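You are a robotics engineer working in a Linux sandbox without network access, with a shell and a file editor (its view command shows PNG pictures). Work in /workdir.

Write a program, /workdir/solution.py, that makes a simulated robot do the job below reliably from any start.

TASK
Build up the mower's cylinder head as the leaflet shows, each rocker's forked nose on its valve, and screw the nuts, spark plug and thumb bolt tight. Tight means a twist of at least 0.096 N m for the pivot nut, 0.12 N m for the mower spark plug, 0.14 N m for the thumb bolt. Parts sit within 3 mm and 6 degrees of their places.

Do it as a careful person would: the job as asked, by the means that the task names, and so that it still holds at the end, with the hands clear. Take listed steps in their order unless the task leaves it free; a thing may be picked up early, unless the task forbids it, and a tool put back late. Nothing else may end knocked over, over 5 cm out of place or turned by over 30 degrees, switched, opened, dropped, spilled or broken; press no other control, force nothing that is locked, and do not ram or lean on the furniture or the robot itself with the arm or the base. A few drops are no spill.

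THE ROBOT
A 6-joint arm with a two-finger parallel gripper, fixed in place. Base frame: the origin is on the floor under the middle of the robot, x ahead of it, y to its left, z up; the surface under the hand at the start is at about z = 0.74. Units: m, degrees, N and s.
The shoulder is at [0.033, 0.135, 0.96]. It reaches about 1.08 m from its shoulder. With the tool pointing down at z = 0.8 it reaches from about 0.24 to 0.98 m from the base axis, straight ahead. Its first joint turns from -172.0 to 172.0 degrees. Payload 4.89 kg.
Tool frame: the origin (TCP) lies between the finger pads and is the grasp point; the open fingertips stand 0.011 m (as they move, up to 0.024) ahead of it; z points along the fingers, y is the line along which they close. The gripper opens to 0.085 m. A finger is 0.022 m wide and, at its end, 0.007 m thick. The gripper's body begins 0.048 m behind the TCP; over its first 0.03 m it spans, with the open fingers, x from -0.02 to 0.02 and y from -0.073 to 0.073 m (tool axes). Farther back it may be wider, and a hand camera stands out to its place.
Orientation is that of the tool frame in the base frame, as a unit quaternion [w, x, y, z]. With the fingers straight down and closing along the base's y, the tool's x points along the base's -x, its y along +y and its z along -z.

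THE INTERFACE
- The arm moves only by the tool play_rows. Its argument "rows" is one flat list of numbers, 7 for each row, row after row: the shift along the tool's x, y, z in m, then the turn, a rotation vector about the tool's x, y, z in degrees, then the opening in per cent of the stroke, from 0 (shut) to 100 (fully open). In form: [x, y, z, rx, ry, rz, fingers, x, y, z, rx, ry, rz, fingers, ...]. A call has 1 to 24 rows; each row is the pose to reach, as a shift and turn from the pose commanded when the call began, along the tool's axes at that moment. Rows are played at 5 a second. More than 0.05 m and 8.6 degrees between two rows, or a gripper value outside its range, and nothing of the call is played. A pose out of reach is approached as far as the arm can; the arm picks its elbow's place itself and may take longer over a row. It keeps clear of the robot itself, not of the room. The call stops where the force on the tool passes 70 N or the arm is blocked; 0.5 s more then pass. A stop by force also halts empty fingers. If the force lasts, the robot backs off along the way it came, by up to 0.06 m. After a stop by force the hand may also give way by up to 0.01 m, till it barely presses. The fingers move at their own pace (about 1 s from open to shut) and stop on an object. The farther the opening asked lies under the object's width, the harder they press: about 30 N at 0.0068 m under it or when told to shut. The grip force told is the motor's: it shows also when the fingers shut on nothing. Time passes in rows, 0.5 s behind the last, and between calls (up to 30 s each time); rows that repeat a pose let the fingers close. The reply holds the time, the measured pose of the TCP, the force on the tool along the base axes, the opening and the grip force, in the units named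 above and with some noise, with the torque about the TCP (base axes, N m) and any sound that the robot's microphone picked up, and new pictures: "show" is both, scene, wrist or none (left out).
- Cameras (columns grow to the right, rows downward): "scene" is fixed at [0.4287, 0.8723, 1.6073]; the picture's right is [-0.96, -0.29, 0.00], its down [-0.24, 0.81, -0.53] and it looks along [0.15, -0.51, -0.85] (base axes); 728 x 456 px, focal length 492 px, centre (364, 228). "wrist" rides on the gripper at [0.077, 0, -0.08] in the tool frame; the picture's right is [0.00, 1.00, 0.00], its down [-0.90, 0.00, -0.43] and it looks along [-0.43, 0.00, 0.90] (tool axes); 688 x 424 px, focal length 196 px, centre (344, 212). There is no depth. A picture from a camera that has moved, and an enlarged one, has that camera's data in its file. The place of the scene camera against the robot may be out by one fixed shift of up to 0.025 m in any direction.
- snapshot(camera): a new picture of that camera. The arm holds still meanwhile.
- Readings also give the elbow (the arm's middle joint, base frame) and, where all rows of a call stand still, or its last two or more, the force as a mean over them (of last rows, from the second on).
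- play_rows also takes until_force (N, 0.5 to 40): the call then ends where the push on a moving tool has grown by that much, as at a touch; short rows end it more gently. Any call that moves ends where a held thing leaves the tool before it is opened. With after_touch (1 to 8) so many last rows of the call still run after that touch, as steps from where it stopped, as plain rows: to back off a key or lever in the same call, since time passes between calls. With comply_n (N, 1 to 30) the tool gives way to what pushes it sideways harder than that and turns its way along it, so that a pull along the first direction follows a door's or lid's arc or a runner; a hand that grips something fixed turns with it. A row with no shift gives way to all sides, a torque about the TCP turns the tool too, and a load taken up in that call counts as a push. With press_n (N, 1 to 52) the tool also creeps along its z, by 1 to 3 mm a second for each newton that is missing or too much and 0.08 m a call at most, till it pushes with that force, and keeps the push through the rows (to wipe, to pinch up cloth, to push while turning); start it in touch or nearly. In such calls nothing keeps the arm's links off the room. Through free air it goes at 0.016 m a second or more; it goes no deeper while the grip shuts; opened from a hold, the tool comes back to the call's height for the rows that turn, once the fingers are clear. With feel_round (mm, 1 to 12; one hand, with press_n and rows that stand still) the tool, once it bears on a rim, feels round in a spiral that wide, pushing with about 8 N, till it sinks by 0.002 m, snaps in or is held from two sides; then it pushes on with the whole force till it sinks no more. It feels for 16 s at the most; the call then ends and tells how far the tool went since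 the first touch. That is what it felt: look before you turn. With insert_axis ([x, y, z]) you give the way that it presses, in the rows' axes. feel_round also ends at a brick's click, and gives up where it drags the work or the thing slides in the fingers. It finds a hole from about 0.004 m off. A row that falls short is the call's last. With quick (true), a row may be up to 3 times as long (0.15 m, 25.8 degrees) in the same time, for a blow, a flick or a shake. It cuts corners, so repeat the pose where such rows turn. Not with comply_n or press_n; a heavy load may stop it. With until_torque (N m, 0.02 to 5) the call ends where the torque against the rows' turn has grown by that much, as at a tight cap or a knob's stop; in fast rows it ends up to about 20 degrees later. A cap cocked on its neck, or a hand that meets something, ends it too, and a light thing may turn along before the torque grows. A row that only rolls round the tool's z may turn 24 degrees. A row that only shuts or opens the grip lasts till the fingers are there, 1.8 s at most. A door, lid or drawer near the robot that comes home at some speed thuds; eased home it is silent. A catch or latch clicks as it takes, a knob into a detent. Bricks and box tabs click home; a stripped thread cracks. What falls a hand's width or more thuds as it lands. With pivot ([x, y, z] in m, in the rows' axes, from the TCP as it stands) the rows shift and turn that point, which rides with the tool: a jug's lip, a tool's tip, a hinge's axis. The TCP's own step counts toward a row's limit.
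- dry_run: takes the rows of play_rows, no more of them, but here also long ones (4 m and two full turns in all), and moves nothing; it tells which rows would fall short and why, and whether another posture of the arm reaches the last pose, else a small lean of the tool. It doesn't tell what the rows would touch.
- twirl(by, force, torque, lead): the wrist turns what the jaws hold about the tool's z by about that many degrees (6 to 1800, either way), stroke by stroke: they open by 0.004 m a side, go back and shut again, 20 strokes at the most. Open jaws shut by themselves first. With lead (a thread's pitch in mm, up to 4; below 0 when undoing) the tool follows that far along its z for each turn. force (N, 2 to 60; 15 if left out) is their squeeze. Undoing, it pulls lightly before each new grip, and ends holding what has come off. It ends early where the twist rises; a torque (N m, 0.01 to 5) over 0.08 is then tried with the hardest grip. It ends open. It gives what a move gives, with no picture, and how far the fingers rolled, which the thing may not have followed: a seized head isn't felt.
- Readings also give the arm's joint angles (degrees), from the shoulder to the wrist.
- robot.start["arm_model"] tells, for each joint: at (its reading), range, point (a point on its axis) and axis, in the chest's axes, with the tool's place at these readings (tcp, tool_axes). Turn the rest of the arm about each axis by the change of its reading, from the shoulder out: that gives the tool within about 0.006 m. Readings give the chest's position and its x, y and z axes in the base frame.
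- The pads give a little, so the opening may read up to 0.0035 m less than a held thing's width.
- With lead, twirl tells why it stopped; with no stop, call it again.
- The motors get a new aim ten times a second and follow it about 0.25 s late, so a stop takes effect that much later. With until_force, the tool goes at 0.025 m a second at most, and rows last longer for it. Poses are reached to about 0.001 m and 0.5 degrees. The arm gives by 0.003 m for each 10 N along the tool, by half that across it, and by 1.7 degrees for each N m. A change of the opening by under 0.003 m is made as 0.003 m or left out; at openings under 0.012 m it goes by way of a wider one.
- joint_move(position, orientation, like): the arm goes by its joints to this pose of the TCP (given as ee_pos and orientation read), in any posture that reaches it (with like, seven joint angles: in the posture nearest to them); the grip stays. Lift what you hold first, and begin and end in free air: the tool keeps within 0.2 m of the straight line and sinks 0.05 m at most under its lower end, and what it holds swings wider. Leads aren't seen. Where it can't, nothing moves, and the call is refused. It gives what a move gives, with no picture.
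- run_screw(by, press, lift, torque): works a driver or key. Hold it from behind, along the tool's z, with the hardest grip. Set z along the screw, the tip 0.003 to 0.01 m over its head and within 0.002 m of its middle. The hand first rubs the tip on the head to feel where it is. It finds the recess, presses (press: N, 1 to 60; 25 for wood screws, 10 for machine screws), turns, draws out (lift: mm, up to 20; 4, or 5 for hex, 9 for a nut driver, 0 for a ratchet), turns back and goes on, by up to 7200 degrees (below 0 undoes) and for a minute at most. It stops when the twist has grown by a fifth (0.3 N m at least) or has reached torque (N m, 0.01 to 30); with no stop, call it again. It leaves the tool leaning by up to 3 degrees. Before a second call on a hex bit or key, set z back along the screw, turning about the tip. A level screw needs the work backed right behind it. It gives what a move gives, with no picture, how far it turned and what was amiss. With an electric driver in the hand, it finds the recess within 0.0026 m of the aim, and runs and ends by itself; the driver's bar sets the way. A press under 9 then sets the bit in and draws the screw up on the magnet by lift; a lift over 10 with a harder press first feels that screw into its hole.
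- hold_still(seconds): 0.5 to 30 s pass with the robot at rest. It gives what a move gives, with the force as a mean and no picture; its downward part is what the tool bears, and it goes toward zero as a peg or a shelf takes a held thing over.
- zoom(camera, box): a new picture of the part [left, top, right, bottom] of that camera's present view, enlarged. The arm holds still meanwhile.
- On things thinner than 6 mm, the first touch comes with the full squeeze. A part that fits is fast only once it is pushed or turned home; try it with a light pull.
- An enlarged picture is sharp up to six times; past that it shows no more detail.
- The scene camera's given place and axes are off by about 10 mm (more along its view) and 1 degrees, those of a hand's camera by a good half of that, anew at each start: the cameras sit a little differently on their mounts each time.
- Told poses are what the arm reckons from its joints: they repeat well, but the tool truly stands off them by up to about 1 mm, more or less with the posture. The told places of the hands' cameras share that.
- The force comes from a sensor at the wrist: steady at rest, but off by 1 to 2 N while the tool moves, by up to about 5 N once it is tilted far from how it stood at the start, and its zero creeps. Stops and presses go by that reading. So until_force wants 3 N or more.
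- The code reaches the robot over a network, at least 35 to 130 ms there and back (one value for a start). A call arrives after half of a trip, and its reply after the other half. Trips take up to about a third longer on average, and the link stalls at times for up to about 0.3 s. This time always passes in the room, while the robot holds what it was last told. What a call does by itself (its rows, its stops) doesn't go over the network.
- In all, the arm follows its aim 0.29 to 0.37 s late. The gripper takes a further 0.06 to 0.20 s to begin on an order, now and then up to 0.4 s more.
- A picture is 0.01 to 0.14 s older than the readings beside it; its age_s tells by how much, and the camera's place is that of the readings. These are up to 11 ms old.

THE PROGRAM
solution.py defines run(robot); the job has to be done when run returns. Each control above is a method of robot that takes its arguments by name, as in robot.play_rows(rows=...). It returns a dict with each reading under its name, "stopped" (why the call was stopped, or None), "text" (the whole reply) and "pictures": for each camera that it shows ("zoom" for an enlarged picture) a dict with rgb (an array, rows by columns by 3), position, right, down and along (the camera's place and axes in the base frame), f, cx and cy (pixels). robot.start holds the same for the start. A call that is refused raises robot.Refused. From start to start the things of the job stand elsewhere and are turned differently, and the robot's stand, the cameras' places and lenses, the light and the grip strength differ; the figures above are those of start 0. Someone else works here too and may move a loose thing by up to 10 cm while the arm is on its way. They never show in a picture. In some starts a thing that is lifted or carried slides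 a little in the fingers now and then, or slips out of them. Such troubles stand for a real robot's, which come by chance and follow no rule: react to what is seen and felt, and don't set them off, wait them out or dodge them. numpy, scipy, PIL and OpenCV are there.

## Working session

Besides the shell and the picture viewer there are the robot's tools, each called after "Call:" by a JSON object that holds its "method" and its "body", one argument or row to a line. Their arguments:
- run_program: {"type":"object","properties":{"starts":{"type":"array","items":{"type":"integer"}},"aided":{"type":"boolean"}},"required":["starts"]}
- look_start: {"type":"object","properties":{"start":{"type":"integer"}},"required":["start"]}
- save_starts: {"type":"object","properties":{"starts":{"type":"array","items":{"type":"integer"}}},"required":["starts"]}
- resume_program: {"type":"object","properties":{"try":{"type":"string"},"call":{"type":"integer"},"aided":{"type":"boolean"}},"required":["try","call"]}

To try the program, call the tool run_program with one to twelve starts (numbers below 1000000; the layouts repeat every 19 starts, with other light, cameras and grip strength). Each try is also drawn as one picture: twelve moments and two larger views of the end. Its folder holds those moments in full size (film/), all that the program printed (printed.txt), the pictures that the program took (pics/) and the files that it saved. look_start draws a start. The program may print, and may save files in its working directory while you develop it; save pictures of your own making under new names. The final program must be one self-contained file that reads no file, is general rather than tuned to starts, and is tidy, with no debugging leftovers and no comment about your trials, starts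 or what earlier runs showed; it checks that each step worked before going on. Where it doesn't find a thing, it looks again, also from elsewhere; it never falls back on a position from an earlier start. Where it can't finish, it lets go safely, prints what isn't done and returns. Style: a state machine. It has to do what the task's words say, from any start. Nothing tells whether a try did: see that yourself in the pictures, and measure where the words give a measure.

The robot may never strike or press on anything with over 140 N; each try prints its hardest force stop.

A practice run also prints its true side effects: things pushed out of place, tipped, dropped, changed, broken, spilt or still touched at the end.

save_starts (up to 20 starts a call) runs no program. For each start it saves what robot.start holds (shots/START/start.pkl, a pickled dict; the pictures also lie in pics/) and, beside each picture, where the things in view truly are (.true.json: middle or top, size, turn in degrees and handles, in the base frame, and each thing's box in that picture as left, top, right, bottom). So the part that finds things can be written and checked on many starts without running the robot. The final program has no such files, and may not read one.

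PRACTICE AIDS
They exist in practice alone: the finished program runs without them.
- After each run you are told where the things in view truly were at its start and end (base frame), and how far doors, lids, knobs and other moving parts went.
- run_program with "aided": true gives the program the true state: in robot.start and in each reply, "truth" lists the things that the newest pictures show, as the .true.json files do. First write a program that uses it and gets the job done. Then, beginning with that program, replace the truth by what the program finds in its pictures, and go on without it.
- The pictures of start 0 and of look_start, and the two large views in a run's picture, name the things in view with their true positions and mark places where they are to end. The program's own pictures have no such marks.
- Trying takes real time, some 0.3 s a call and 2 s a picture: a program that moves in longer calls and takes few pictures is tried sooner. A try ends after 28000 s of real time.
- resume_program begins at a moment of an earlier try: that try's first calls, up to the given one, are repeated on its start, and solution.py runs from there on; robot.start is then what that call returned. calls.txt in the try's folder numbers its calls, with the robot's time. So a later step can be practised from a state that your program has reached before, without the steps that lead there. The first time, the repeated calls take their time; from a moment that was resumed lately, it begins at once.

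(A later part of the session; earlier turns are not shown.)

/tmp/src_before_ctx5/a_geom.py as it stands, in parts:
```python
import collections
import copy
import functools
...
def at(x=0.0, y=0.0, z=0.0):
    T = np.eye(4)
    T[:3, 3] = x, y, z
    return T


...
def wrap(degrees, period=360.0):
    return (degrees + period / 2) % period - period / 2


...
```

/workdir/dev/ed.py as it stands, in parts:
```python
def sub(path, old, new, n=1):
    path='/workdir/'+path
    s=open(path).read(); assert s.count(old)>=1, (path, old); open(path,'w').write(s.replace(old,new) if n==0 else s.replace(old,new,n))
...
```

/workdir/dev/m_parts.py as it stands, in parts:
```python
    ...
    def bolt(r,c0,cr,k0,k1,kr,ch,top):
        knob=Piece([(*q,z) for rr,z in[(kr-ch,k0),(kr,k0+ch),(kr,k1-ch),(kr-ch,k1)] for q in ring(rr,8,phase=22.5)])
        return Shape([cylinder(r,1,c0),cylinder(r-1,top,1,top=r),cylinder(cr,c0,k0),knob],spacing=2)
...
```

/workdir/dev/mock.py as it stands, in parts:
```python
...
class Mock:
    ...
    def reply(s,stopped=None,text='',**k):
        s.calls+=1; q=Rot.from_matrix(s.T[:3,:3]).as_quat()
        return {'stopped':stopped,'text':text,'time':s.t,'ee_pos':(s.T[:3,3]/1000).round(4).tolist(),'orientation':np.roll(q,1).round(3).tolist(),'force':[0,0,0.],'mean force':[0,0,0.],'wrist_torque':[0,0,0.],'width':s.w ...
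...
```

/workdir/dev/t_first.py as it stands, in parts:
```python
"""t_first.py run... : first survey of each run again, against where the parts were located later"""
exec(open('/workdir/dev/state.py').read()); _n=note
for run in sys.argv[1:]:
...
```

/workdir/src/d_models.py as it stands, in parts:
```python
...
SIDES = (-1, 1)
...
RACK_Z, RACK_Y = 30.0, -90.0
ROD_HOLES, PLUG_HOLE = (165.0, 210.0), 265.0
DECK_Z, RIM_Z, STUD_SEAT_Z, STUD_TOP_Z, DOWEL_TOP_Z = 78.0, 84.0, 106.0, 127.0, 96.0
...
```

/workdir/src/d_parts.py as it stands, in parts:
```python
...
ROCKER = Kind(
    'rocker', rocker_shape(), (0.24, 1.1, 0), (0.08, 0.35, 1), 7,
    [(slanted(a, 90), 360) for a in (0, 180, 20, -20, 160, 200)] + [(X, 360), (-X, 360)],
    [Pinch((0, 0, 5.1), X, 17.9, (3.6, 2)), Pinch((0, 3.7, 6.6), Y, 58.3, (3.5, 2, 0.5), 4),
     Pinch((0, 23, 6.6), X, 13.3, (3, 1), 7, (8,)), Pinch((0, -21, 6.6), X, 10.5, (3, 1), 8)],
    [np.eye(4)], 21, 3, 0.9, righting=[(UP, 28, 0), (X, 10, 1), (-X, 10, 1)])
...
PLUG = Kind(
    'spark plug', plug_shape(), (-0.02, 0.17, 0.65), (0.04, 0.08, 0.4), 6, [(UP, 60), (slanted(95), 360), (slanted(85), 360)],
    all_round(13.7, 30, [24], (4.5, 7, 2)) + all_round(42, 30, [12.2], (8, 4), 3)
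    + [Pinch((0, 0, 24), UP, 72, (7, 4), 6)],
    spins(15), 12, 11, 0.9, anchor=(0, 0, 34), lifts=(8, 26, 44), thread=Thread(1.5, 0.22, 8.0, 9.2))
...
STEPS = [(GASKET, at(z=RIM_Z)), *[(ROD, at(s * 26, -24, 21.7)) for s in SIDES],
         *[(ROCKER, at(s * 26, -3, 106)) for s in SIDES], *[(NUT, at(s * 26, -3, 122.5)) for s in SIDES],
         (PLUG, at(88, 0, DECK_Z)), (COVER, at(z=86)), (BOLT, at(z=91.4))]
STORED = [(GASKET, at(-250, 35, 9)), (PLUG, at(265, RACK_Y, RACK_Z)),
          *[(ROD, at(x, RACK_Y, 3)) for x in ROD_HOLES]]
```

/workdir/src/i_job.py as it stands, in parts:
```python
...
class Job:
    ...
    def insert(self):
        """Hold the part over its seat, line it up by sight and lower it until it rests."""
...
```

```bash
cd /workdir; sed -n 1,320p src/i_job.py
```

```text
# ---------------------------------------------------------------- the job, as a state machine

SURE, LIKELY = 0.46, 0.36
TOUCH = 6.0
PATIENCE = 60


def least_score(kind):
    """The share of its edges that a part must show where it is expected; a bright, thin rod shows few."""
    return LIKELY - 0.1 * (kind is ROD)


def between_pads(T, grasp):
    """A part's pose in the tool frame, once the pads have centred it and set it square."""
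    closing = T[:3, :3] @ grasp.tool[:3, 1]
    pinch = apply(T @ grasp.tool, (0, 0, fingertip(grasp.width) - 4))
    return at(*(pinch * (1, 0, 1))) @ tipping(closing, Y) @ at(*-pinch) @ T


def levelled(kind, score, T, views):
    """A fitted pose, made level where it nearly is; a round part also gets its x axis level."""
    if kind.is_round:
        T = T @ turn('z', heading(T[2, :2]) + 90 if angle(T[:3, 2], UP) % 180 > 10 else -heading(T[:3, 0]))
    axis = T[:3, 2] * np.sign(T[2, 2])
    if not kind.is_round and angle(axis, UP) < 7:
        middle = at(*apply(T, kind.shape.middle))
        flat = middle @ tipping(axis, UP) @ inverse(middle) @ T
        flat_score, flat = fit(kind.shape, flat, views, (2, 2, 2, 0.002, 0.002, 3), 1.0)
        if flat_score > score - 0.04:
            return flat
    return T


class Job:
    """Each state is a method that returns the next one."""

    def __init__(self, robot):
        self.robot, self.cell = robot, Cell(robot)
        self.arm = self.cell.arm
        self.steps = list(STEPS)
        self.effort, self.surveys, self.false_leads = 0, 0, []
        self.bench_found = self.tight = self.was_moved = self.head_seen = self.rod_sighted = False
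        self.part = self.plan = self.first_views = self.first_things = self.stations = self.height = None

    @property
    def kind(self):
        return self.steps[0][0]

    @property
    def seat(self):
        return self.cell.head.pose @ self.steps[0][1]

    def run(self):
        state = self.find_bench
        while state is not None:
            self.effort += 1
            state = state if self.effort < PATIENCE else self.finish
            try:
                state = state()
            except (Trouble, ValueError, self.robot.Refused) as trouble:
                print(f'{state.__name__}: {trouble}')
                note_trouble(trouble)
                state = None if state == self.finish else self.recover
        for kind, _ in self.steps:
            print(f'not done: {kind.name}')

    # ---- the bench

    def board_guesses(self):
        """Rough poses of the board in the base frame: from the fixed camera, then from the hand's."""
        arm, picture = self.arm, self.robot.snapshot(camera='scene')['pictures']['scene']
        yield guess_board(View(picture, camera_pose(picture)))[1]
        start = arm.frame @ arm.aim
        for swing in (0, 40, -40, 80, -80):
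            spot = apply(turn('z', swing), (*(480 * unit(start[:2, 3])), BOARD_HEIGHT + 440))
            self.cell.travel(inverse(arm.frame) @ placed(pointing(heading(spot), 10), spot))
            picture, pose = arm.picture()
            hand = (hand_shape(round(arm.width))[0], arm.frame @ arm.pose, 3)
            score, T = guess_board(View(picture, arm.frame @ pose, [hand]))
            if score > 1.4:
                yield T

    def seek_head(self, view, span):
        head = self.cell.head
        guesses = [head.pose @ turn('z', yaw) for yaw in np.linspace(-1, 1, 2 * int(span / 20) + 3) * span / 9]
        return search(HEAD, guesses, [view], span, (10, 10, 10, 1.5, 1.5, 3), 2)

    def find_bench(self):
        """Find the head, and learn from it how the hand's camera truly sits."""
        cell, arm = self.cell, self.arm
        for guess in self.board_guesses():
            arm.shift_frame(inverse(arm.frame) @ guess)
            cell.board.pose, cell.head.pose = np.eye(4), HEAD_ON_BOARD
            score, T = self.seek_head(cell.look(apply(HEAD_ON_BOARD, (20, 0, 85)), 170, 400, without=cell.head), 70)
            if score > SURE:
                break
        else:
            raise Trouble('the cylinder head is not to be seen')
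        cell.head.pose = placed(turn('z', heading(T[:3, 0])), (*T[:2, 3], 0))
        cell.board.pose = cell.head.pose @ inverse(HEAD_ON_BOARD)
        views, heads = [], []
        for liked in ((90, -10), (0, -20), (90, 40), (180, -20), (-90, 5)):
            view = cell.look(apply(cell.head.pose, (20, 0, 85)), 105, 225, without=cell.head, liked=pointing(*liked))
            score, T = self.seek_head(view, 28)
            if score > SURE:
                views.append(view)
                heads.append(T)
        miss, error, T = calibrate(views, heads, cell.head.pose) if len(views) > 3 else (np.inf, None, None)
        note('calibration', miss, len(views), error is not None and to_vector(error), view=views[-1], items=[(HEAD, heads[-1])])
        if miss > 0.6:
            raise Trouble('the views of the head disagree')
        arm.camera_error, cell.head.pose = arm.camera_error @ error, T
        cell.board.pose = placed(turn('z', heading(T[:3, 0])), (*T[:2, 3], 0)) @ inverse(HEAD_ON_BOARD)
        cell.loose = [Thing(kind.shape, cell.board.pose @ T, kind, is_stored=True) for kind, T in STORED]
        self.bench_found = True
        return self.survey

    def bench_views(self, stagger):
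        """Pictures that cover the bench, and the stations they were taken from."""
        cell, views, stations = self.cell, [], []
        for k, x in enumerate((-440, -150, 150, 440) if stagger else (-330, -110, 110, 330)):
            for y in (-90, 100)[::1 if k % 2 else -1]:
                point = apply(cell.board.pose, (x + stagger, y, 0))
                targets = point + np.array([(dx, dy, 8) for dx in (-90, -45, 0, 45, 90) for dy in (-45, 0, 45)])
                targets = targets[cell.head.distances(targets) > 0]
                views.append(cell.look(point, 170, 310, targets=targets, liked=pointing(90 + 2 * stagger, 15)))
                stations.append((self.arm.aim, point))
        return views, stations

    def survey(self):
        """Look the whole bench over for the parts that are still wanted: as at first, then from other places."""
        cell = self.cell
        self.arm.grip(FULL_OPENING)
        cell.loose = [t for t in cell.loose if t.is_stored or t.kind is COVER]
        stagger = (0, 35, 0, -35)[self.surveys % 4]
        self.surveys += 1
        if self.first_views and not stagger:
            views = []
            for (T, point), earlier in zip(self.stations, self.first_views):
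                cell.travel(T)
                views.append(cell.view(point, 170))
                views[-1].earlier = earlier
        else:
            views, stations = self.bench_views(stagger)
            if not self.first_views:
                self.first_views, self.stations, self.surveys = views, stations, 0
        cell.board.pose = fit(BOARD, cell.board.pose, views, (3, 3, 0.02, 0.002, 0.002, 1), 4)[1]
        cell.loose = [t for t in cell.loose if t.is_stored]
        note('survey', view=views)
        self.look_in_store()
        sets = [views]
        if self.first_things:
            sets.insert(0, [])
            for _ in range(3):
                sets[0].append(cell.look(apply(cell.head.pose, (15, 0, 90)), 100, 250, sets[0], cell.head))
            note('head survey', view=sets[0])
            self.head_in(sets[0], 60)
        surveys = self.find_cover(sets)
        for kind in (GASKET, BOLT, ROCKER, PLUG, NUT):
            self.pick_out(kind, surveys)
        self.first_things = self.first_things or [copy.copy(t) for t in cell.loose]
        self.pick_out_rods(views)
        return self.choose

    def find_cover(self, sets):
        """Find the cover first, as it hides and bears other things; then lay each set of views on the bench."""
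        cell = self.cell
        if self.missing(COVER) > 0:
            for view in itertools.chain(*sets):
                view.screens = view.without(COVER.shape).screens
            self.pick_out(COVER, [Survey(views, cell.board, [cell.head]) for views in sets])
        covers = [t for t in cell.things() if t.kind is COVER]
        for view in itertools.chain(*sets):
            view.screens = view.without(COVER.shape).screens + [(t.shape, t.pose, 0.3) for t in covers]
        return [Survey(views, cell.board, [cell.head] + [t for t in covers if t.pose[2, 2] > 0.95]) for views in sets]

    def missing(self, kind):
        return sum(k is kind for k, _ in self.steps) - sum(t.kind is kind for t in self.cell.loose)

    def doubt(self, thing):
        """What speaks against a find where a closer look has found nothing before."""
        return 0.1 * sum(kind is thing.kind and norm(thing.middle - point) < 20 for kind, point in self.false_leads)

    def look_in_store(self):
        """See whether a missing part has dropped back into its holder."""
        cell = self.cell
        for kind, T in STORED:
            part = Thing(kind.shape, cell.board.pose @ T, kind, is_stored=True)
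            if self.missing(kind) > 0 and all(norm(t.middle - part.middle) > 12 for t in cell.loose):
                score, T = self.make_out(part, self.close_views(part, 16))
                note('in store', kind.name, score, apply(T, kind.shape.middle) - part.middle)
                if score > SURE and norm(apply(T, kind.shape.middle) - part.middle) < 8:
                    cell.loose.append(part)

    def pick_out(self, kind, surveys):
        """Add the likeliest parts of a kind to the loose things."""
        cell, wanted, found = self.cell, self.missing(kind), []
        taken = cell.things()[2:] + [Thing(NEIGHBOURS, cell.board.pose)]
        taken = [t for t in taken if t.kind is not GASKET or t in cell.loose]
        for thorough in (False,) if kind is GASKET else (False, True):
            if sum(entry[0] > 0.54 for entry in found) >= wanted:
                break
            for score, T, views in itertools.chain(*(s.finds(kind, taken, thorough) for s in surveys)):
                thing = Thing(kind.shape, T, kind)
                score -= self.doubt(thing)
                if score > LIKELY and (len(views) == 1 or cell.has_room(thing, 7 + 9 * (kind is GASKET))):
                    found.append((score - 0.1 * (len(views) == 1), thing, views))
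                    found = [a for a in found if not any(b[0] > a[0] and norm(a[1].middle - b[1].middle) < 12 for b in found)]
                if sum(entry[0] > 0.66 for entry in found) >= wanted:
                    break
        for score, thing, views in sorted(found, key=lambda entry: -entry[0])[:wanted]:
            if len(views) == 1 or angle(*[v.eye - thing.middle for v in views]) < 15:
                views = views + [cell.look(thing.middle, kind.shape.radius + 35, 260, views)]
                score, thing.pose = recognise(kind, apply(thing.pose, kind.anchor), views, 16)
            note('surveyed', kind.name, score, thing.middle, angle(thing.pose[:3, 2], UP))
            cell.loose.append(thing)

    def pick_out_rods(self, views):
        """Add the rods that lie about to the loose things."""
        cell = self.cell
        fixed = [cell.head] + [Thing(shape, cell.board.pose) for shape in (FIXTURES, BOARD_EDGES, NEIGHBOURS)]
        for _ in range(self.missing(ROD)):
            known = cell.things()[2:] + (self.first_things if views[0].earlier else fixed)
            rods = RodSearch(views, cell.board, known, cell.obstacles())
            found = [(promise, Thing(ROD.shape, T, ROD)) for promise, T in rods.finds()]
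            promise, rod = max(((promise - 2 * self.doubt(rod), rod) for promise, rod in found), key=lambda entry: entry[0], default=(0, None))
            if promise > 0.4:
                note('surveyed rod', promise, rod.middle, angle(rod.pose[:3, 2], UP))
                cell.loose.append(rod)

    # ---- taking a part

    def choose(self):
        """Take the next step's part: the one of its kind that stands nearest to the head."""
        if not self.steps:
            return self.finish
        parts = [t for t in self.cell.loose if t.kind is self.kind]
        self.part = min(parts, key=lambda t: norm(t.middle - self.seat[:3, 3]), default=None)
        return self.locate if parts else self.check

    def close_views(self, thing, margin):
        """Two views of a thing from different sides."""
        cell, shape, views = self.cell, thing.shape, []
        targets = apply(thing.pose, shape.points[::1 + len(shape.points) // 40])
        if self.arm.opening < 60:
            self.arm.grip(FULL_OPENING)
        for _ in range(2):
            views.append(cell.look(thing.middle, shape.radius + margin, 150 + 1.2 * shape.radius, views, thing, targets))
        return views

    def make_out(self, part, views):
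        """The score and the pose of a part that is near where it was last seen."""
        kind = part.kind
        if kind is ROD:
            is_standing = part.pose[2, 2] > 0.98
            return standing_rod(part.pose, views) if is_standing else lying_rod(part.pose, views, self.cell.obstacles(part))
        if part.is_stored:
            best = fit(kind.shape, part.pose, views, (0.3, 0.3, 0.5, 0.5, 0.5, 3), 2.5)
            if best[0] > SURE + 0.1:
                return best
        if kind is GASKET:
            return gasket_near(part.middle, views)
        best = search(kind.shape, [part.pose], views, 6, (2, 2, 2, 4, 4, 4))
        for span, thorough, enough in ((14, False, 1.0), (32, False, 0.5), (14, True, 0.5)):
            if best[0] < enough:
                other = recognise(kind, apply(part.pose, kind.anchor), views, span, thorough)
                best = other if other[0] > best[0] + 0.01 else best
        return best

    def locate(self):
        """Find the part's pose from near by."""
        part, kind = self.part, self.kind
        views = self.close_views(part, 16)
        score, T = self.make_out(part, views)
        note('located', kind.name, score, apply(T, kind.shape.middle), angle(T[:3, 2], UP), view=views, items=[(kind.shape, T)])
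        is_placed = self.height_over_seat(T) is not None or part.is_stored and norm(apply(T, kind.shape.middle) - part.middle) < 8
        if score < (least_score(kind) if kind is ROD else SURE) or not (is_placed or self.cell.has_room(Thing(kind.shape, T, kind), 5 + 9 * (score > 0.6), part)):
            self.cell.loose.remove(part)
            self.false_leads.append((kind, part.middle))
            raise Trouble(f'the {kind.name} is not where it was')
        part.pose = levelled(kind, score, T, views)
        note_truth(self, kind, part.pose)
        if self.height_over_seat(part.pose) is not None:
            self.cell.loose.remove(part)
            return self.check
        self.plan = Planner(self.cell, part, self.seat).plan(self.was_moved)
        if self.plan is None:
            raise Trouble(f'no way to take the {kind.name}')
        return self.pick

    def pick(self):
        """Come down over the part, close on it and lift it."""
        cell, arm, part, kind, grasp = self.cell, self.arm, self.part, self.kind, self.plan.grasp
        tool = self.plan.askew @ grasp.tool
        note('plan', self.plan.is_direct, 'opening', self.plan.opening, 'up in tool', (part.pose @ tool)[2, :3], 'penalty', grasp.penalty, 'askew', to_vector(self.plan.askew)[3:])
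        cell.tried.append(part.pose @ tool)
        arm.grip(self.plan.opening)
        cell.travel(at(z=45) @ part.pose @ tool)
        view = cell.view(part.middle, kind.shape.radius + 6, part)
        if kind is ROD and part.pose[2, 2] > 0.98:
            score, T = standing_rod(part.pose, [view])
        else:
            score, T = fit(kind.shape, part.pose, [view], (0.1, 0.1, 0.02, 0.02, 0.02, 0.3) if kind is ROD else (0.7, 0.7, 0.1, 0.02, 0.02, 0.3), 1.5)
        note('last look', score, to_vector(inverse(part.pose) @ T), view=view, items=[(kind.shape, T)])
        if score < least_score(kind):
            return self.locate
        part.pose, goal = T, T @ tool
        arm.line(at(z=min(30, kind.shape.high[2] / 4 + 14)) @ goal, until_force=TOUCH + 4)
        arm.settle(at(z=arm.aim[2, 3] - goal[2, 3]) @ goal)
        arm.line(at(z=goal[2, 3] - arm.aim[2, 3]) @ arm.aim, 4, until_force=TOUCH)
        short = arm.pose[2, 3] - goal[2, 3]
        if short > 2.5:
            raise Trouble(f'the fingers met something {short:.0f} mm too early')
        arm.grip(grasp.width - 9)
        note('gripped', arm.width, grasp.width, 'short', short)
        if abs(arm.width - grasp.width) > max(1.2, grasp.width / 6.5):
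            raise Trouble(f'the fingers did not close on the {kind.name}')
        cell.loose.remove(part)
```

```bash
cd /workdir; sed -n 321,610p src/i_job.py
```

```text
        held = inverse(arm.pose) @ part.pose @ self.plan.askew
        cell.held = Thing(kind.shape, between_pads(held, grasp), kind)
        start = arm.aim
        if not arm.line(at(z=12) @ start, 4, until_force=25) and self.is_holding():
            arm.line(start, 4, until_force=TOUCH)
            self.let_go()
            raise Trouble(f'the {kind.name} did not come up freely')
        arm.line(at(z=45) @ start)
        self.head_seen = self.rod_sighted = False
        self.measure_hold()
        return self.insert if self.plan.is_direct else self.set_down

    def is_holding(self):
        self.arm.grip(self.arm.opening)
        return self.arm.width > self.arm.opening + 1.5 and self.arm.width > 2

    def measure_hold(self):
        """See how the part sits in the fingers; it can only have slid and turned along the pads."""
        arm, held = self.arm, self.cell.held
        if not self.is_holding():
            raise Trouble(f'the {held.kind.name} slipped out')
        views = [self.cell.view(apply(arm.pose, held.middle), 1.1 * held.shape.radius + 6).seen_from(arm.pose)]
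        if held.kind is ROD:
            T = slid_rod(held.pose, views)
            note('hold', evidence(ROD_END, rod_ends(T)[0], views), T[:3, 3] - held.pose[:3, 3], view=views, items=[(held.shape, T)])
            held.pose = T
            note_truth(self, held.kind, arm.pose @ T)
            return
        score, T = fit(held.shape, held.pose, views, (0.3, 0.3, 0.3, 0.6, 0.7, 0.6), 1.0)
        pinch = at(z=fingertip(arm.width) - 4)
        slides = [pinch @ turn('y', pitch) @ inverse(pinch) @ held.pose for pitch in range(-40, 41, 4)]
        slid_score, slid = search(held.shape, slides, views, 9, (2, 0.3, 2, 1.5, 4, 1.5), 5, (0.02, 1000, 0.002))
        note('hold', score, to_vector(T @ inverse(held.pose))[3:], apply(T, held.shape.middle) - held.middle, slid_score, to_vector(slid @ inverse(held.pose))[3:], apply(slid, held.shape.middle) - held.middle, view=views, items=[(held.shape, T)])
        if slid_score > score + 0.08:
            score, T = slid_score, slid
        if score < LIKELY:
            raise Trouble(f'the {held.kind.name} is not to be made out in the fingers')
        held.pose = T
        note_truth(self, held.kind, arm.pose @ T)

    def set_down(self):
        """Put the part on a free spot of the board, as near to upright as the hand can turn it."""
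        cell, arm, held = self.cell, self.arm, self.cell.held
        part = Thing(held.shape, arm.pose @ held.pose, held.kind)
        planner = Planner(cell, part, self.seat)
        goal = planner.putting_down(inverse(held.pose), arm.width)
        cell.travel(at(z=40) @ goal)
        if not arm.line(at(z=10) @ goal, until_force=TOUCH + 4) and not self.is_holding():
            raise Trouble(f'the {held.kind.name} slipped out')
        arm.line(at(z=-2) @ goal, 3, until_force=TOUCH - 2)
        part.pose = planner.settled(arm.pose @ held.pose)
        note('set down', arm.pose[2, 3] - goal[2, 3], 'up in tool', goal[2, :3], 'up in part', part.pose[2, :3])
        self.let_go(25 * (held.kind is COVER))
        cell.loose.append(part)
        self.part, self.was_moved = part, True
        return self.locate

    def let_go(self, back=0.0):
        """Open the fingers, draw them back along themselves by some way, and go up."""
        arm = self.arm
        arm.grip(max(14.0, arm.width + RELEASE_GAP))
        self.cell.held = None
        if back:
            arm.line(arm.aim @ at(z=-back), 6, until_force=TOUCH + 4)
        arm.line(at(z=12) @ arm.aim, 6)
        self.rise(45)

    def rise(self, way):
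        """Go up, as far as the arm reaches."""
        self.arm.line(self.cell.raised(self.arm.aim, self.cell.lowest(self.arm.aim) + way))

    # ---- putting it in

    def head_in(self, views, span=20, part=None):
        """The head's pose as some views show it, or None; where it has been moved, that is kept in mind."""
        cell, head = self.cell, self.cell.head
        views = [v.without(HEAD) for v in views]
        part = Thing(cell.held.shape, self.arm.pose @ cell.held.pose) if cell.held else part
        for view in views if part else []:
            view.screens.append((part.shape, part.pose, 0.8))
        score, T = fit(HEAD, head.pose, views, (1, 1, 0.3, 0.05, 0.05, 0.3), 2.5)
        if score < SURE + 0.08:
            guesses = [head.pose @ turn('z', yaw) for yaw in np.arange(-span, span + 1, 5) * 0.4]
            moved_score, moved = search(HEAD, guesses, views, span, (6, 6, 0.05, 0.02, 0.02, 3), hold=(0.001, 0.001, 1000))
            score, T = (moved_score, moved) if moved_score > score + 0.05 else (score, T)
        note('head', score, to_vector(inverse(head.pose) @ T), view=views[0], items=[(HEAD, T)])
        if score < SURE:
            return None
        if norm(apply(T, HEAD.corners) - apply(head.pose, HEAD.corners)).max() > 2.2:
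            head.pose = placed(turn('z', heading(T[:3, 0])), (*T[:2, 3], head.pose[2, 3]))
        return T

    def find_head(self):
        """Look at the head from higher up, in case it has been moved."""
        cell = self.cell
        for distance, span in ((400, 110), (280, 20)):
            view = cell.look(apply(cell.head.pose, (20, 0, 85)), 100 + span, distance, without=cell.head)
            self.head_seen = self.head_in([view], span) is not None or self.head_seen
        if not self.head_seen:
            raise Trouble('the cylinder head is not to be seen')
        return self.insert

    def sight_rod(self):
        """See against the bare board where the held rod points."""
        cell, arm, held = self.cell, self.arm, self.cell.held
        part, views = Thing(held.shape, arm.pose @ held.pose, ROD), []
        offset = arm.aim[:3, 3] - apply(arm.aim, rod_ends(held.pose)[1][:3, 3])
        for spot in Planner(cell, part, self.seat).spots:
            goal = placed(arm.aim, spot + 25 * UP + offset)
            if len(views) < 3 and cell.clearance(goal, arm.opening, cell.obstacles(), held) >= FAR:
                cell.travel(goal)
                views.append(cell.view(apply(arm.pose, held.middle), 60).seen_from(arm.pose))
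        if views:
            T = swung_rod(held.pose, views)
            note('sighted', to_vector(T @ inverse(held.pose))[3:], view=views, items=[(held.shape, T)])
            held.pose = T
        self.rod_sighted = True
        return self.insert

    def is_axial(self):
        """Whether the part is held so that the wrist can turn it about its own axis."""
        held = self.cell.held
        off_axis = norm(apply(held.pose, (0, 0, held.kind.thread.grip))[:2])
        return self.plan.grasp.is_axial and abs(held.pose[2, 2]) > np.cos(np.radians(5)) and off_axis < 2

    def seating_pose(self, seat, S):
        """The pose of the tool that puts the held part on a seat."""
        held = self.cell.held
        T = seat @ S @ inverse(held.pose)
        if held.kind.thread and self.is_axial():
            end = apply(held.pose @ inverse(S), (0, 0, held.shape.low[2]))
            R = placed(tipping(T[:3, 2], -UP) @ T, 0)
            return placed(R, apply(T, end) - apply(R, end))
        return T

    def insert(self):
        """Hold the part over its seat, line it up by sight and lower it until it rests."""
        cell, arm, kind = self.cell, self.arm, self.kind
        ride = kind.thread.ride if kind.thread else 0.0
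        part = Thing(kind.shape, arm.pose @ cell.held.pose, kind)
        _, S = Planner(cell, part, self.seat).seating(inverse(cell.held.pose), arm.width)
        if S is None or kind is NUT and not self.is_axial():
            return self.set_down
        hover = kind.entry + 6
        cell.travel(at(z=max(hover, STUD_TOP_Z + 12 - self.steps[0][1][2, 3] - kind.shape.low[2])) @ self.seating_pose(self.seat, S))
        for offset in ((0, 0), (0, 0), (1, 0), (-1, 0), (0, 0.7), (0, -0.7), (2, 0), (-2, 0)):
            self.measure_hold()
            head = self.head_in([cell.view(apply(cell.head.pose, (20, 0, 90)), 95)])
            if head is None and not self.head_seen:
                return self.find_head
            seat = (cell.head.pose if head is None else head) @ self.steps[0][1]
            if kind is NUT and not self.is_axial():
                return self.set_down
            goal = self.seating_pose(seat, S)
            goal = at(*(turn('z', heading(goal[:3, 1]) - 90)[:2, :2] @ offset * kind.play)) @ goal
            arm.line(at(z=hover) @ goal, until_force=TOUCH + 4)
            arm.settle(at(z=hover) @ goal)
            arm.line(at(z=ride - hover - 3) @ arm.aim, 3, until_force=TOUCH)
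            note('lowered', arm.pose[2, 3] - goal[2, 3], 'ride', ride, arm.pose[:2, 3] - goal[:2, 3], arm.force)
            self.measure_hold()
            e = inverse(seat) @ arm.pose @ cell.held.pose @ inverse(S)
            height = e[2, 3]
            note('  now at', e[:3, 3], angle(e[:3, 2], UP))
            if height < kind.caught and angle(e[:3, 2], UP) < (3 if kind in (GASKET, COVER) else 7):
                break
            arm.line(at(z=hover + goal[2, 3] - arm.aim[2, 3]) @ arm.aim, 10)
            if kind is ROD and not self.rod_sighted:
                return self.sight_rod
        else:
            raise Trouble(f'the {kind.name} does not go in')
        self.height, self.tight = min(height, ride + 1), False
        if kind.thread and self.is_axial():
            return self.screw
        self.let_go()
        return self.check

    def screw(self):
        """Turn the part down its thread until the twist is reached."""
        cell, arm, kind = self.cell, self.arm, self.kind
        thread, width = kind.thread, kind.pinches[0].width

        def gripping(yaw):
            return placed(pointing(yaw), self.seat[:3, 3] + (self.height + thread.grip + fingertip(width)) * UP)

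        if cell.held is None:
            arm.grip(width + 14)
            yaws = [yaw for yaw in range(0, 360, 15) if arm.joints(at(z=45) @ gripping(yaw)) is not None]
            if not yaws:
                raise Trouble(f'the {kind.name} is out of reach')
            goal = gripping(min(yaws, key=lambda yaw: abs(arm.joints(at(z=45) @ gripping(yaw))[5])))
            cell.travel(at(z=45) @ goal)
            arm.settle(at(z=20) @ goal)
            arm.line(at(z=-20) @ arm.aim, 4, until_force=TOUCH)
            if arm.pose[2, 3] - goal[2, 3] > 2.5:
                raise Trouble(f'the fingers met something over the {kind.name}')
        cell.held = None
        for _ in range(4):
            self.tight, turned = arm.twirl(thread)
            if self.tight:
                break
            self.height = max(0.0, self.height - thread.lead * turned / 360)
            arm.settle(gripping(heading(-arm.pose[:3, 0])))
        arm.grip(width + 12)
        arm.line(at(z=12) @ arm.aim, 6)
        self.rise(45)
        return self.check

    def height_over_seat(self, T):
        """How high a part stands on the present step's seat; None where it is not on it."""
        kind = self.kind
        for S in kind.turns:
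            e = inverse(self.seat) @ T @ inverse(S)
            is_turned = len(kind.turns) < 10 and abs(heading(e[:3, 0])) > 4
            is_upright = angle(e[:3, 2], UP) < (2 if kind in (GASKET, COVER) else 6)
            highest = kind.thread.ride + 3 if kind.thread else 1.6
            if is_upright and not is_turned and norm(e[:2, 3]) < 2.2 and -2.5 < e[2, 3] < highest:
                return e[2, 3]
        return None

    def check(self):
        """See from two sides that the part sits where it should."""
        cell, kind = self.cell, self.kind
        part = Thing(kind.shape, self.seat, kind)
        views = self.close_views(part, 14)
        head = self.head_in(views, part=part)
        head = cell.head.pose if head is None else head
        expected = head @ self.steps[0][1]
        if kind.thread:
            guesses = [at(z=z) @ expected @ S for z in np.arange(0, 10, 2.25) for S in spins(7.5, 60)]
            score, T = search(kind.shape, guesses, views, 2, (1, 1, 1.5, 1, 1, 5))
        elif kind is ROD:
            score, T = standing_rod(expected, views)
        else:
            score, T = fit(kind.shape, expected, views, (1, 1, 1, 1.5, 1.5, 3), 2.5)
        score *= kind is not GASKET or is_green(T, views)
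        height = self.height_over_seat(cell.head.pose @ inverse(head) @ T) if score > LIKELY + 0.06 * (kind is not ROD) else None
        note_truth(self, kind, T)
        note('check', kind.name, score, to_vector(inverse(head @ self.steps[0][1]) @ T), height, view=views, items=[(kind.shape, T)])
        if height is None and self.part is None and score < SURE:
            return self.survey
        if height is None:
            part.pose = T if score > LIKELY else part.pose
            cell.loose.append(part)
            self.part = part
            return self.locate
        if kind.thread and not (self.tight and height < 1.6):
            self.height = height
            self.effort += 6
            return self.screw
        print(f'done: {kind.name}')
        cell.seated.append(self.steps.pop(0))
        self.effort, self.surveys, self.tight, self.was_moved, self.false_leads, cell.tried = 0, 0, False, False, [], []
        return self.choose

    # ---- when something has gone wrong, and at the end

    def recover(self):
        """Get clear, then put down what is held or look the bench over again."""
        cell = self.cell
        if not self.bench_found:
            return self.find_bench
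        if cell.held is not None and self.is_holding():
            self.rise(max(10, STUD_TOP_Z + 15 - cell.lowest(self.arm.aim)) if norm(self.arm.aim[:2, 3] - self.seat[:2, 3]) < 90 else 10)
            return self.set_down
        over_seat = cell.held is not None and norm(self.arm.aim[:2, 3] - self.seat[:2, 3]) < 90
        self.let_go()
        self.part = None
        return self.check if over_seat else self.survey

    def finish(self):
        """Leave the hand empty and clear of the work."""
        cell, arm = self.cell, self.arm
        if cell.held is not None and self.is_holding():
            try:
                self.recover()()
            except Trouble:
                arm.line(at(z=-cell.lowest(arm.aim) + TABLE_Z) @ arm.aim, 4, until_force=TOUCH)
        if arm.opening < 60:
            self.let_go()
        arm.line(cell.raised(arm.aim, 260))
        return None


def run(robot):
    Job(robot).run()
```

```bash
cd /workdir; cat dev/ed.py; grep -n "wrap(" dev/*.py src/*.py | head -20; grep -n "\.force" dev/*.py src/*.py | head; grep -n "PLUG_HOLE\|DOWEL_TOP_Z\|STUD_SEAT_Z" dev/*.py src/*.py | head -20; cat dev/debug.py
```

```text
def sub(path, old, new, n=1):
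    path='/workdir/'+path
    s=open(path).read(); assert s.count(old)>=1, (path, old); open(path,'w').write(s.replace(old,new) if n==0 else s.replace(old,new,n))
def cut(path, a, b, new):
    """replace from the start of a up to (not including) b"""
    path='/workdir/'+path
    s=open(path).read(); i=s.index(a); j=s.index(b,i+1) if b else len(s); open(path,'w').write(s[:i]+new+s[j:])
dev/debug.py:39:        note('    truth - mine',(apply(inverse(F),1000*np.array(t['centre']))-mid).round(1),'tilt',t['tilt'],round(angle(T[:3,2],UP)),'yaw',round(wrap(t['yaw']-heading((F@T)[:3,0]))))
dev/mock.py:117:            e=inverse(Z)@P; yaw=wrap(heading(e[:,0]),dict(gasket=180,cover=180,rocker=360).get(b.name,1e-6))
src/a_geom.py:63:def wrap(degrees, period=360.0):
dev/x1.py:43:        T=at(*d)@T0; a.line(T); print(d,err(T),a.force)
dev/x1.py:45:    def say(tag): print(tag,'pose',to_vector(inverse(DOWNWARD)@a.pose)[3:],a.pose[:3,3],'w',round(a.width,2),'F',a.force)
src/f_arm.py:32:        self.force = np.array(reply['force']) @ self.frame[:3, :3]
src/i_job.py:479:            note('lowered', arm.pose[2, 3] - goal[2, 3], 'ride', ride, arm.pose[:2, 3] - goal[:2, 3], arm.force)
src/d_models.py:11:ROD_HOLES, PLUG_HOLE = (165.0, 210.0), 265.0
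src/d_models.py:12:DECK_Z, RIM_Z, STUD_SEAT_Z, STUD_TOP_Z, DOWEL_TOP_Z = 78.0, 84.0, 106.0, 127.0, 96.0


# ---- development only
import pickle, time
np.set_printoptions(precision=2,suppress=True,linewidth=200)
DROPS={} if "__MOCK__" in globals() else {"else":.4,"cover":.7,"gasket":.7,"spark plug":.8,"thumb bolt":.7}
RESUME_DONE=8
LOG=[]; TEXT=[]
import builtins
def print(*a,**k):
    if '__MOCK__' in globals(): return builtins.print(*a,**k)
    s=' '.join(str(x) for x in a); TEXT.append(s)
    if s.startswith('not done') and sum(t.startswith('not done') for t in TEXT)<2: builtins.print(s)
def note(*a,view=None,items=()):
    print('  .',*[round(float(x),2) if isinstance(x,(float,np.floating)) else x for x in a],*([f'#{len(LOG)}'] if view is not None else []),flush=True)
    if view is not None:
        for v in view if isinstance(view,list) else [view]:
            LOG.append(dict(tag=' '.join(str(x) for x in a[:2])[:22],jpg=cv2.imencode('.png',v.rgb)[1] if '__MOCK__' in globals() else int(v.rgb.sum(dtype=np.int64)),f=v.f,centre=v.centre,C=v.pose,
                screens=[(shape_name(s),T,m) for s,T,m in v.screens],items=[(shape_name(s),T) for s,T in items]))
def shape_name(s):
    for k in('GASKET','ROD','ROCKER','NUT','PLUG','COVER','BOLT'):
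        if globals()[k].shape is s: return k+'.shape'
    if s is HEAD: return 'HEAD'
    if s is BOARD: return 'BOARD'
    return f'hand_shape({round(2*np.abs(s.pieces[0].corners[:,1]).min())})[0]'
USUAL={"joints allow a turn about the tool's z of",'stopped','text','time','ee_pos','orientation','force','mean force','wrist_torque','width','grip_force','joint angles','elbow','chest position','chest axes','pictures','truth'}
def note_reply(r):
    odd={k:v for k,v in r.items() if k not in USUAL and 'stopped in row' not in k}
    if odd or r['stopped'] and 'touch' not in r['stopped'] and 'grown' not in r['stopped']: print('  ! t',r['time'],r['stopped'],odd)
def note_trouble(e):
    import traceback
    if isinstance(e,ValueError): print(traceback.format_exc())
TRUTH={}
NAMES={'gasket':'gasket','push rod':'push rod','rocker':'rocker','nut':'nut','spark plug':'plug','cover':'valve cover','thumb bolt':'bolt'}
def note_truth(job,kind,T):
    tr=[t for t in TRUTH.get('last',[]) if NAMES[kind.name] in t['name']]
    if tr:
        F=job.arm.frame; mid=apply(T,kind.shape.middle); t=min(tr,key=lambda t:norm(apply(inverse(F),1000*np.array(t['centre']))-mid))
        note('    truth - mine',(apply(inverse(F),1000*np.array(t['centre']))-mid).round(1),'tilt',t['tilt'],round(angle(T[:3,2],UP)),'yaw',round(wrap(t['yaw']-heading((F@T)[:3,0]))))
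class Spy:
    def __init__(s,r): s.r=r
    def __getattr__(s,n):
        f=getattr(s.r,n)
        if n not in('zoom','snapshot'): return f
        def g(**k):
            r=f(**k); TRUTH['last']=r.get('truth') or []; return r
        return g
def run(robot):
    resumed=robot.start.get('time',0)>5
    if resumed:
        robot.start['pictures']={**robot.snapshot(camera='wrist')['pictures'],**robot.snapshot(camera='scene')['pictures']}
    job=Job(Spy(robot))
    if resumed: job.cell.seated=STEPS[:RESUME_DONE]; job.steps=STEPS[RESUME_DONE:]; DROPS.update({k:0 for k in DROPS})
    for name in('find_bench','survey','choose','locate','pick','set_down','insert','find_head','sight_rod','screw','check','recover','finish'):
        def wrap_state(f,name=name):
            def g():
                if name in('choose','recover','finish','survey'): print(f'[{name}]',job.steps[0][0].name if job.steps else '',flush=True)
                return f()
            g.__name__=name; return g
        setattr(job,name,wrap_state(getattr(job,name)))
    if DROPS:
        rng=np.random.default_rng(int(robot.start['pictures']['scene']['rgb'].sum())); arm=job.arm; play=arm.play; seen=set()
        def play2(poses,**o):
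            n=len(job.steps)
            if job.cell.held is not None and len(poses)>6 and not o and n not in seen:
                seen.add(n)
                if rng.random()<DROPS.get(job.kind.name,DROPS['else']):
                    k=int(rng.integers(1,len(poses)-2)); play(poses[:max(k-2,1)]); arm.opening=min(85,arm.width+16); play(poses[max(k-2,1):k+2])
                    print('  DROPPED',job.kind.name,apply(inverse(job.cell.head.pose)@arm.pose,job.cell.held.middle).round()); raise Trouble('test drop')
            return play(poses,**o)
        arm.play=play2
        choose=job.choose
        def choose2():
            if job.effort>(16 if resumed else 26) and job.steps: print('GAVE UP',job.kind.name); job.steps.pop(0); job.effort=0
            return choose()
        choose2.__name__='choose'; job.choose=choose2
    try: job.run()
    finally:
        if '__MOCK__' not in globals(): pickle.dump(LOG,open('log.pkl','wb')); open('notes.txt','w').write('\n'.join(TEXT)+'\n')
    return job
```

```bash
cd /workdir; cat > /tmp/e1.py <<'EOF'
import sys; sys.path.insert(0,'/workdir/dev')
from ed import *
sub('src/a_geom.py','''def wrap(degrees, period=360.0):
    return (degrees + period / 2) % period - period / 2


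''','')
sub('dev/debug.py','RESUME_DONE=8\n','RESUME_DONE=8\ndef wrap(degrees, period=360.0): return (degrees + period / 2) % period - period / 2\n')
sub('dev/debug.py','''DROPS={} if "__MOCK__" in globals() else {"else":.4,"cover":.7,"gasket":.7,"spark plug":.8,"thumb bolt":.7}''',
 '''DROPS={}  # {"else":.4,"cover":.7,"gasket":.7,"spark plug":.8,"thumb bolt":.7}''')
sub('src/a_geom.py','import collections\n','''"""Builds up the mower's cylinder head: gasket, push rods, rockers, pivot nuts, spark plug, cover, thumb bolt.

Models of the parts are fitted to the edges in the hand camera's pictures.  A state machine (Job) takes
each part, measures how it sits in the fingers, lowers it onto its seat, screws it tight where it has a
thread, and looks at the result from two sides before it goes on to the next.
"""
import collections
''')
sub('src/f_arm.py',"        self.force = np.array(reply['force']) @ self.frame[:3, :3]\n",'')
sub('src/i_job.py',", arm.pose[:2, 3] - goal[:2, 3], arm.force)",", arm.pose[:2, 3] - goal[:2, 3])")
sub('src/d_models.py','DECK_Z, RIM_Z, STUD_SEAT_Z, STUD_TOP_Z, DOWEL_TOP_Z = 78.0, 84.0, 106.0, 127.0, 96.0','DECK_Z, RIM_Z, STUD_SEAT_Z, STUD_TOP_Z = 78.0, 84.0, 106.0, 127.0')
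sub('src/d_parts.py','*[(ROCKER, at(s * 26, -3, 106)) for s in SIDES]','*[(ROCKER, at(s * 26, -3, STUD_SEAT_Z)) for s in SIDES]')
sub('src/d_parts.py','(PLUG, at(265, RACK_Y, RACK_Z))','(PLUG, at(PLUG_HOLE, RACK_Y, RACK_Z))')
EOF
python3 /tmp/e1.py; python3 mkfinal.py; awk 'length>125{print NR": "$0}' solution.py
```

```text
unused: []
long lines: [(674, 135), (794, 133), (863, 131), (876, 132), (880, 135), (1705, 143), (1754, 162), (1778, 150), (1929, 133), (2043, 136)]
2066 lines
451:     return max((fit(shape, T, views, leeway, min(2.2 * cell, span)) for _, T in ranked[:tries]), key=lambda result: result[0])
603:     return Shape(fine + coarse[:2] + coarse[3:], spacing=0), np.vstack([near, far]), np.r_[0 * near[:, 0], 2.5 + 0 * far[:, 0]]
639:     return [Pinch((0, 0, z), turn('z', yaw)[:3, 0], widths[k % len(widths)], depths, penalty + 1.5 * (k % len(widths)), slides)
674:     [pinch for z in (79, 9) for pinch in all_round(z, 30, [6], (9, 4, 1.5), 0, (4, 9.2))] + all_round(44, 30, [6], (4, 1.5), 4, (18,)),
675:     both_ways_up(spins(15), 44), 57, 30, 3.5, is_round=True, righting=[(slanted(90, yaw), 30, 0) for yaw in range(0, 360, 15)])
688:     'spark plug', plug_shape(), (-0.02, 0.17, 0.65), (0.04, 0.08, 0.4), 6, [(UP, 60), (slanted(95), 360), (slanted(85), 360)],
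794:     results = [(least_squares(misses, np.zeros(6), loss='cauchy', f_scale=8, x_scale=20, max_nfev=25, args=[T]), T) for T in guesses]
863:     rests = [(slanted(np.degrees(np.arccos(1 - (2 * k + 1) / 90)), 137.5 * k), 360) for k in range(90)] if thorough else kind.rests
876: # ---------------------------------------------------------------- rods, which mirror what is round them and have no colour to go by
880:     ends = [np.int32(np.round(32 + distance * np.array([np.cos(direction), np.sin(direction)]))).tolist() for distance in (start, end)]
959:     scores, ends = zip(*[search(ROD_END, [end], [v], 7, (2, 2, 0.01, 0.5, 0.5, 0.1), hold=(0.001, 0.001, 1000)) for v in views])
1319:         """The grasps with room for the fingertips and the camera, each with a lower bound of its cost, the cheapest first."""
1414:         cost = norm(grid - self.part.middle) / 200 + np.maximum(0, 40 - room) / 10 + np.maximum(0, abs(reach - 640) - 130) / 25
1688:                     found = [a for a in found if not any(b[0] > a[0] and norm(a[1].middle - b[1].middle) < 12 for b in found)]
1705:             promise, rod = max(((promise - 2 * self.doubt(rod), rod) for promise, rod in found), key=lambda entry: entry[0], default=(0, None))
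1753:         is_placed = self.height_over_seat(T) is not None or part.is_stored and norm(apply(T, kind.shape.middle) - part.middle) < 8
1754:         if score < (least_score(kind) if kind is ROD else SURE) or not (is_placed or self.cell.has_room(Thing(kind.shape, T, kind), 5 + 9 * (score > 0.6), part)):
1778:             score, T = fit(kind.shape, part.pose, [view], (0.1, 0.1, 0.02, 0.02, 0.02, 0.3) if kind is ROD else (0.7, 0.7, 0.1, 0.02, 0.02, 0.3), 1.5)
1929:         cell.travel(at(z=max(hover, STUD_TOP_Z + 12 - self.steps[0][1][2, 3] - kind.shape.low[2])) @ self.seating_pose(self.seat, S))
2018:         height = self.height_over_seat(cell.head.pose @ inverse(head) @ T) if score > LIKELY + 0.06 * (kind is not ROD) else None
2043:             self.rise(max(10, STUD_TOP_Z + 15 - cell.lowest(self.arm.aim)) if norm(self.arm.aim[:2, 3] - self.seat[:2, 3]) < 90 else 10)
```

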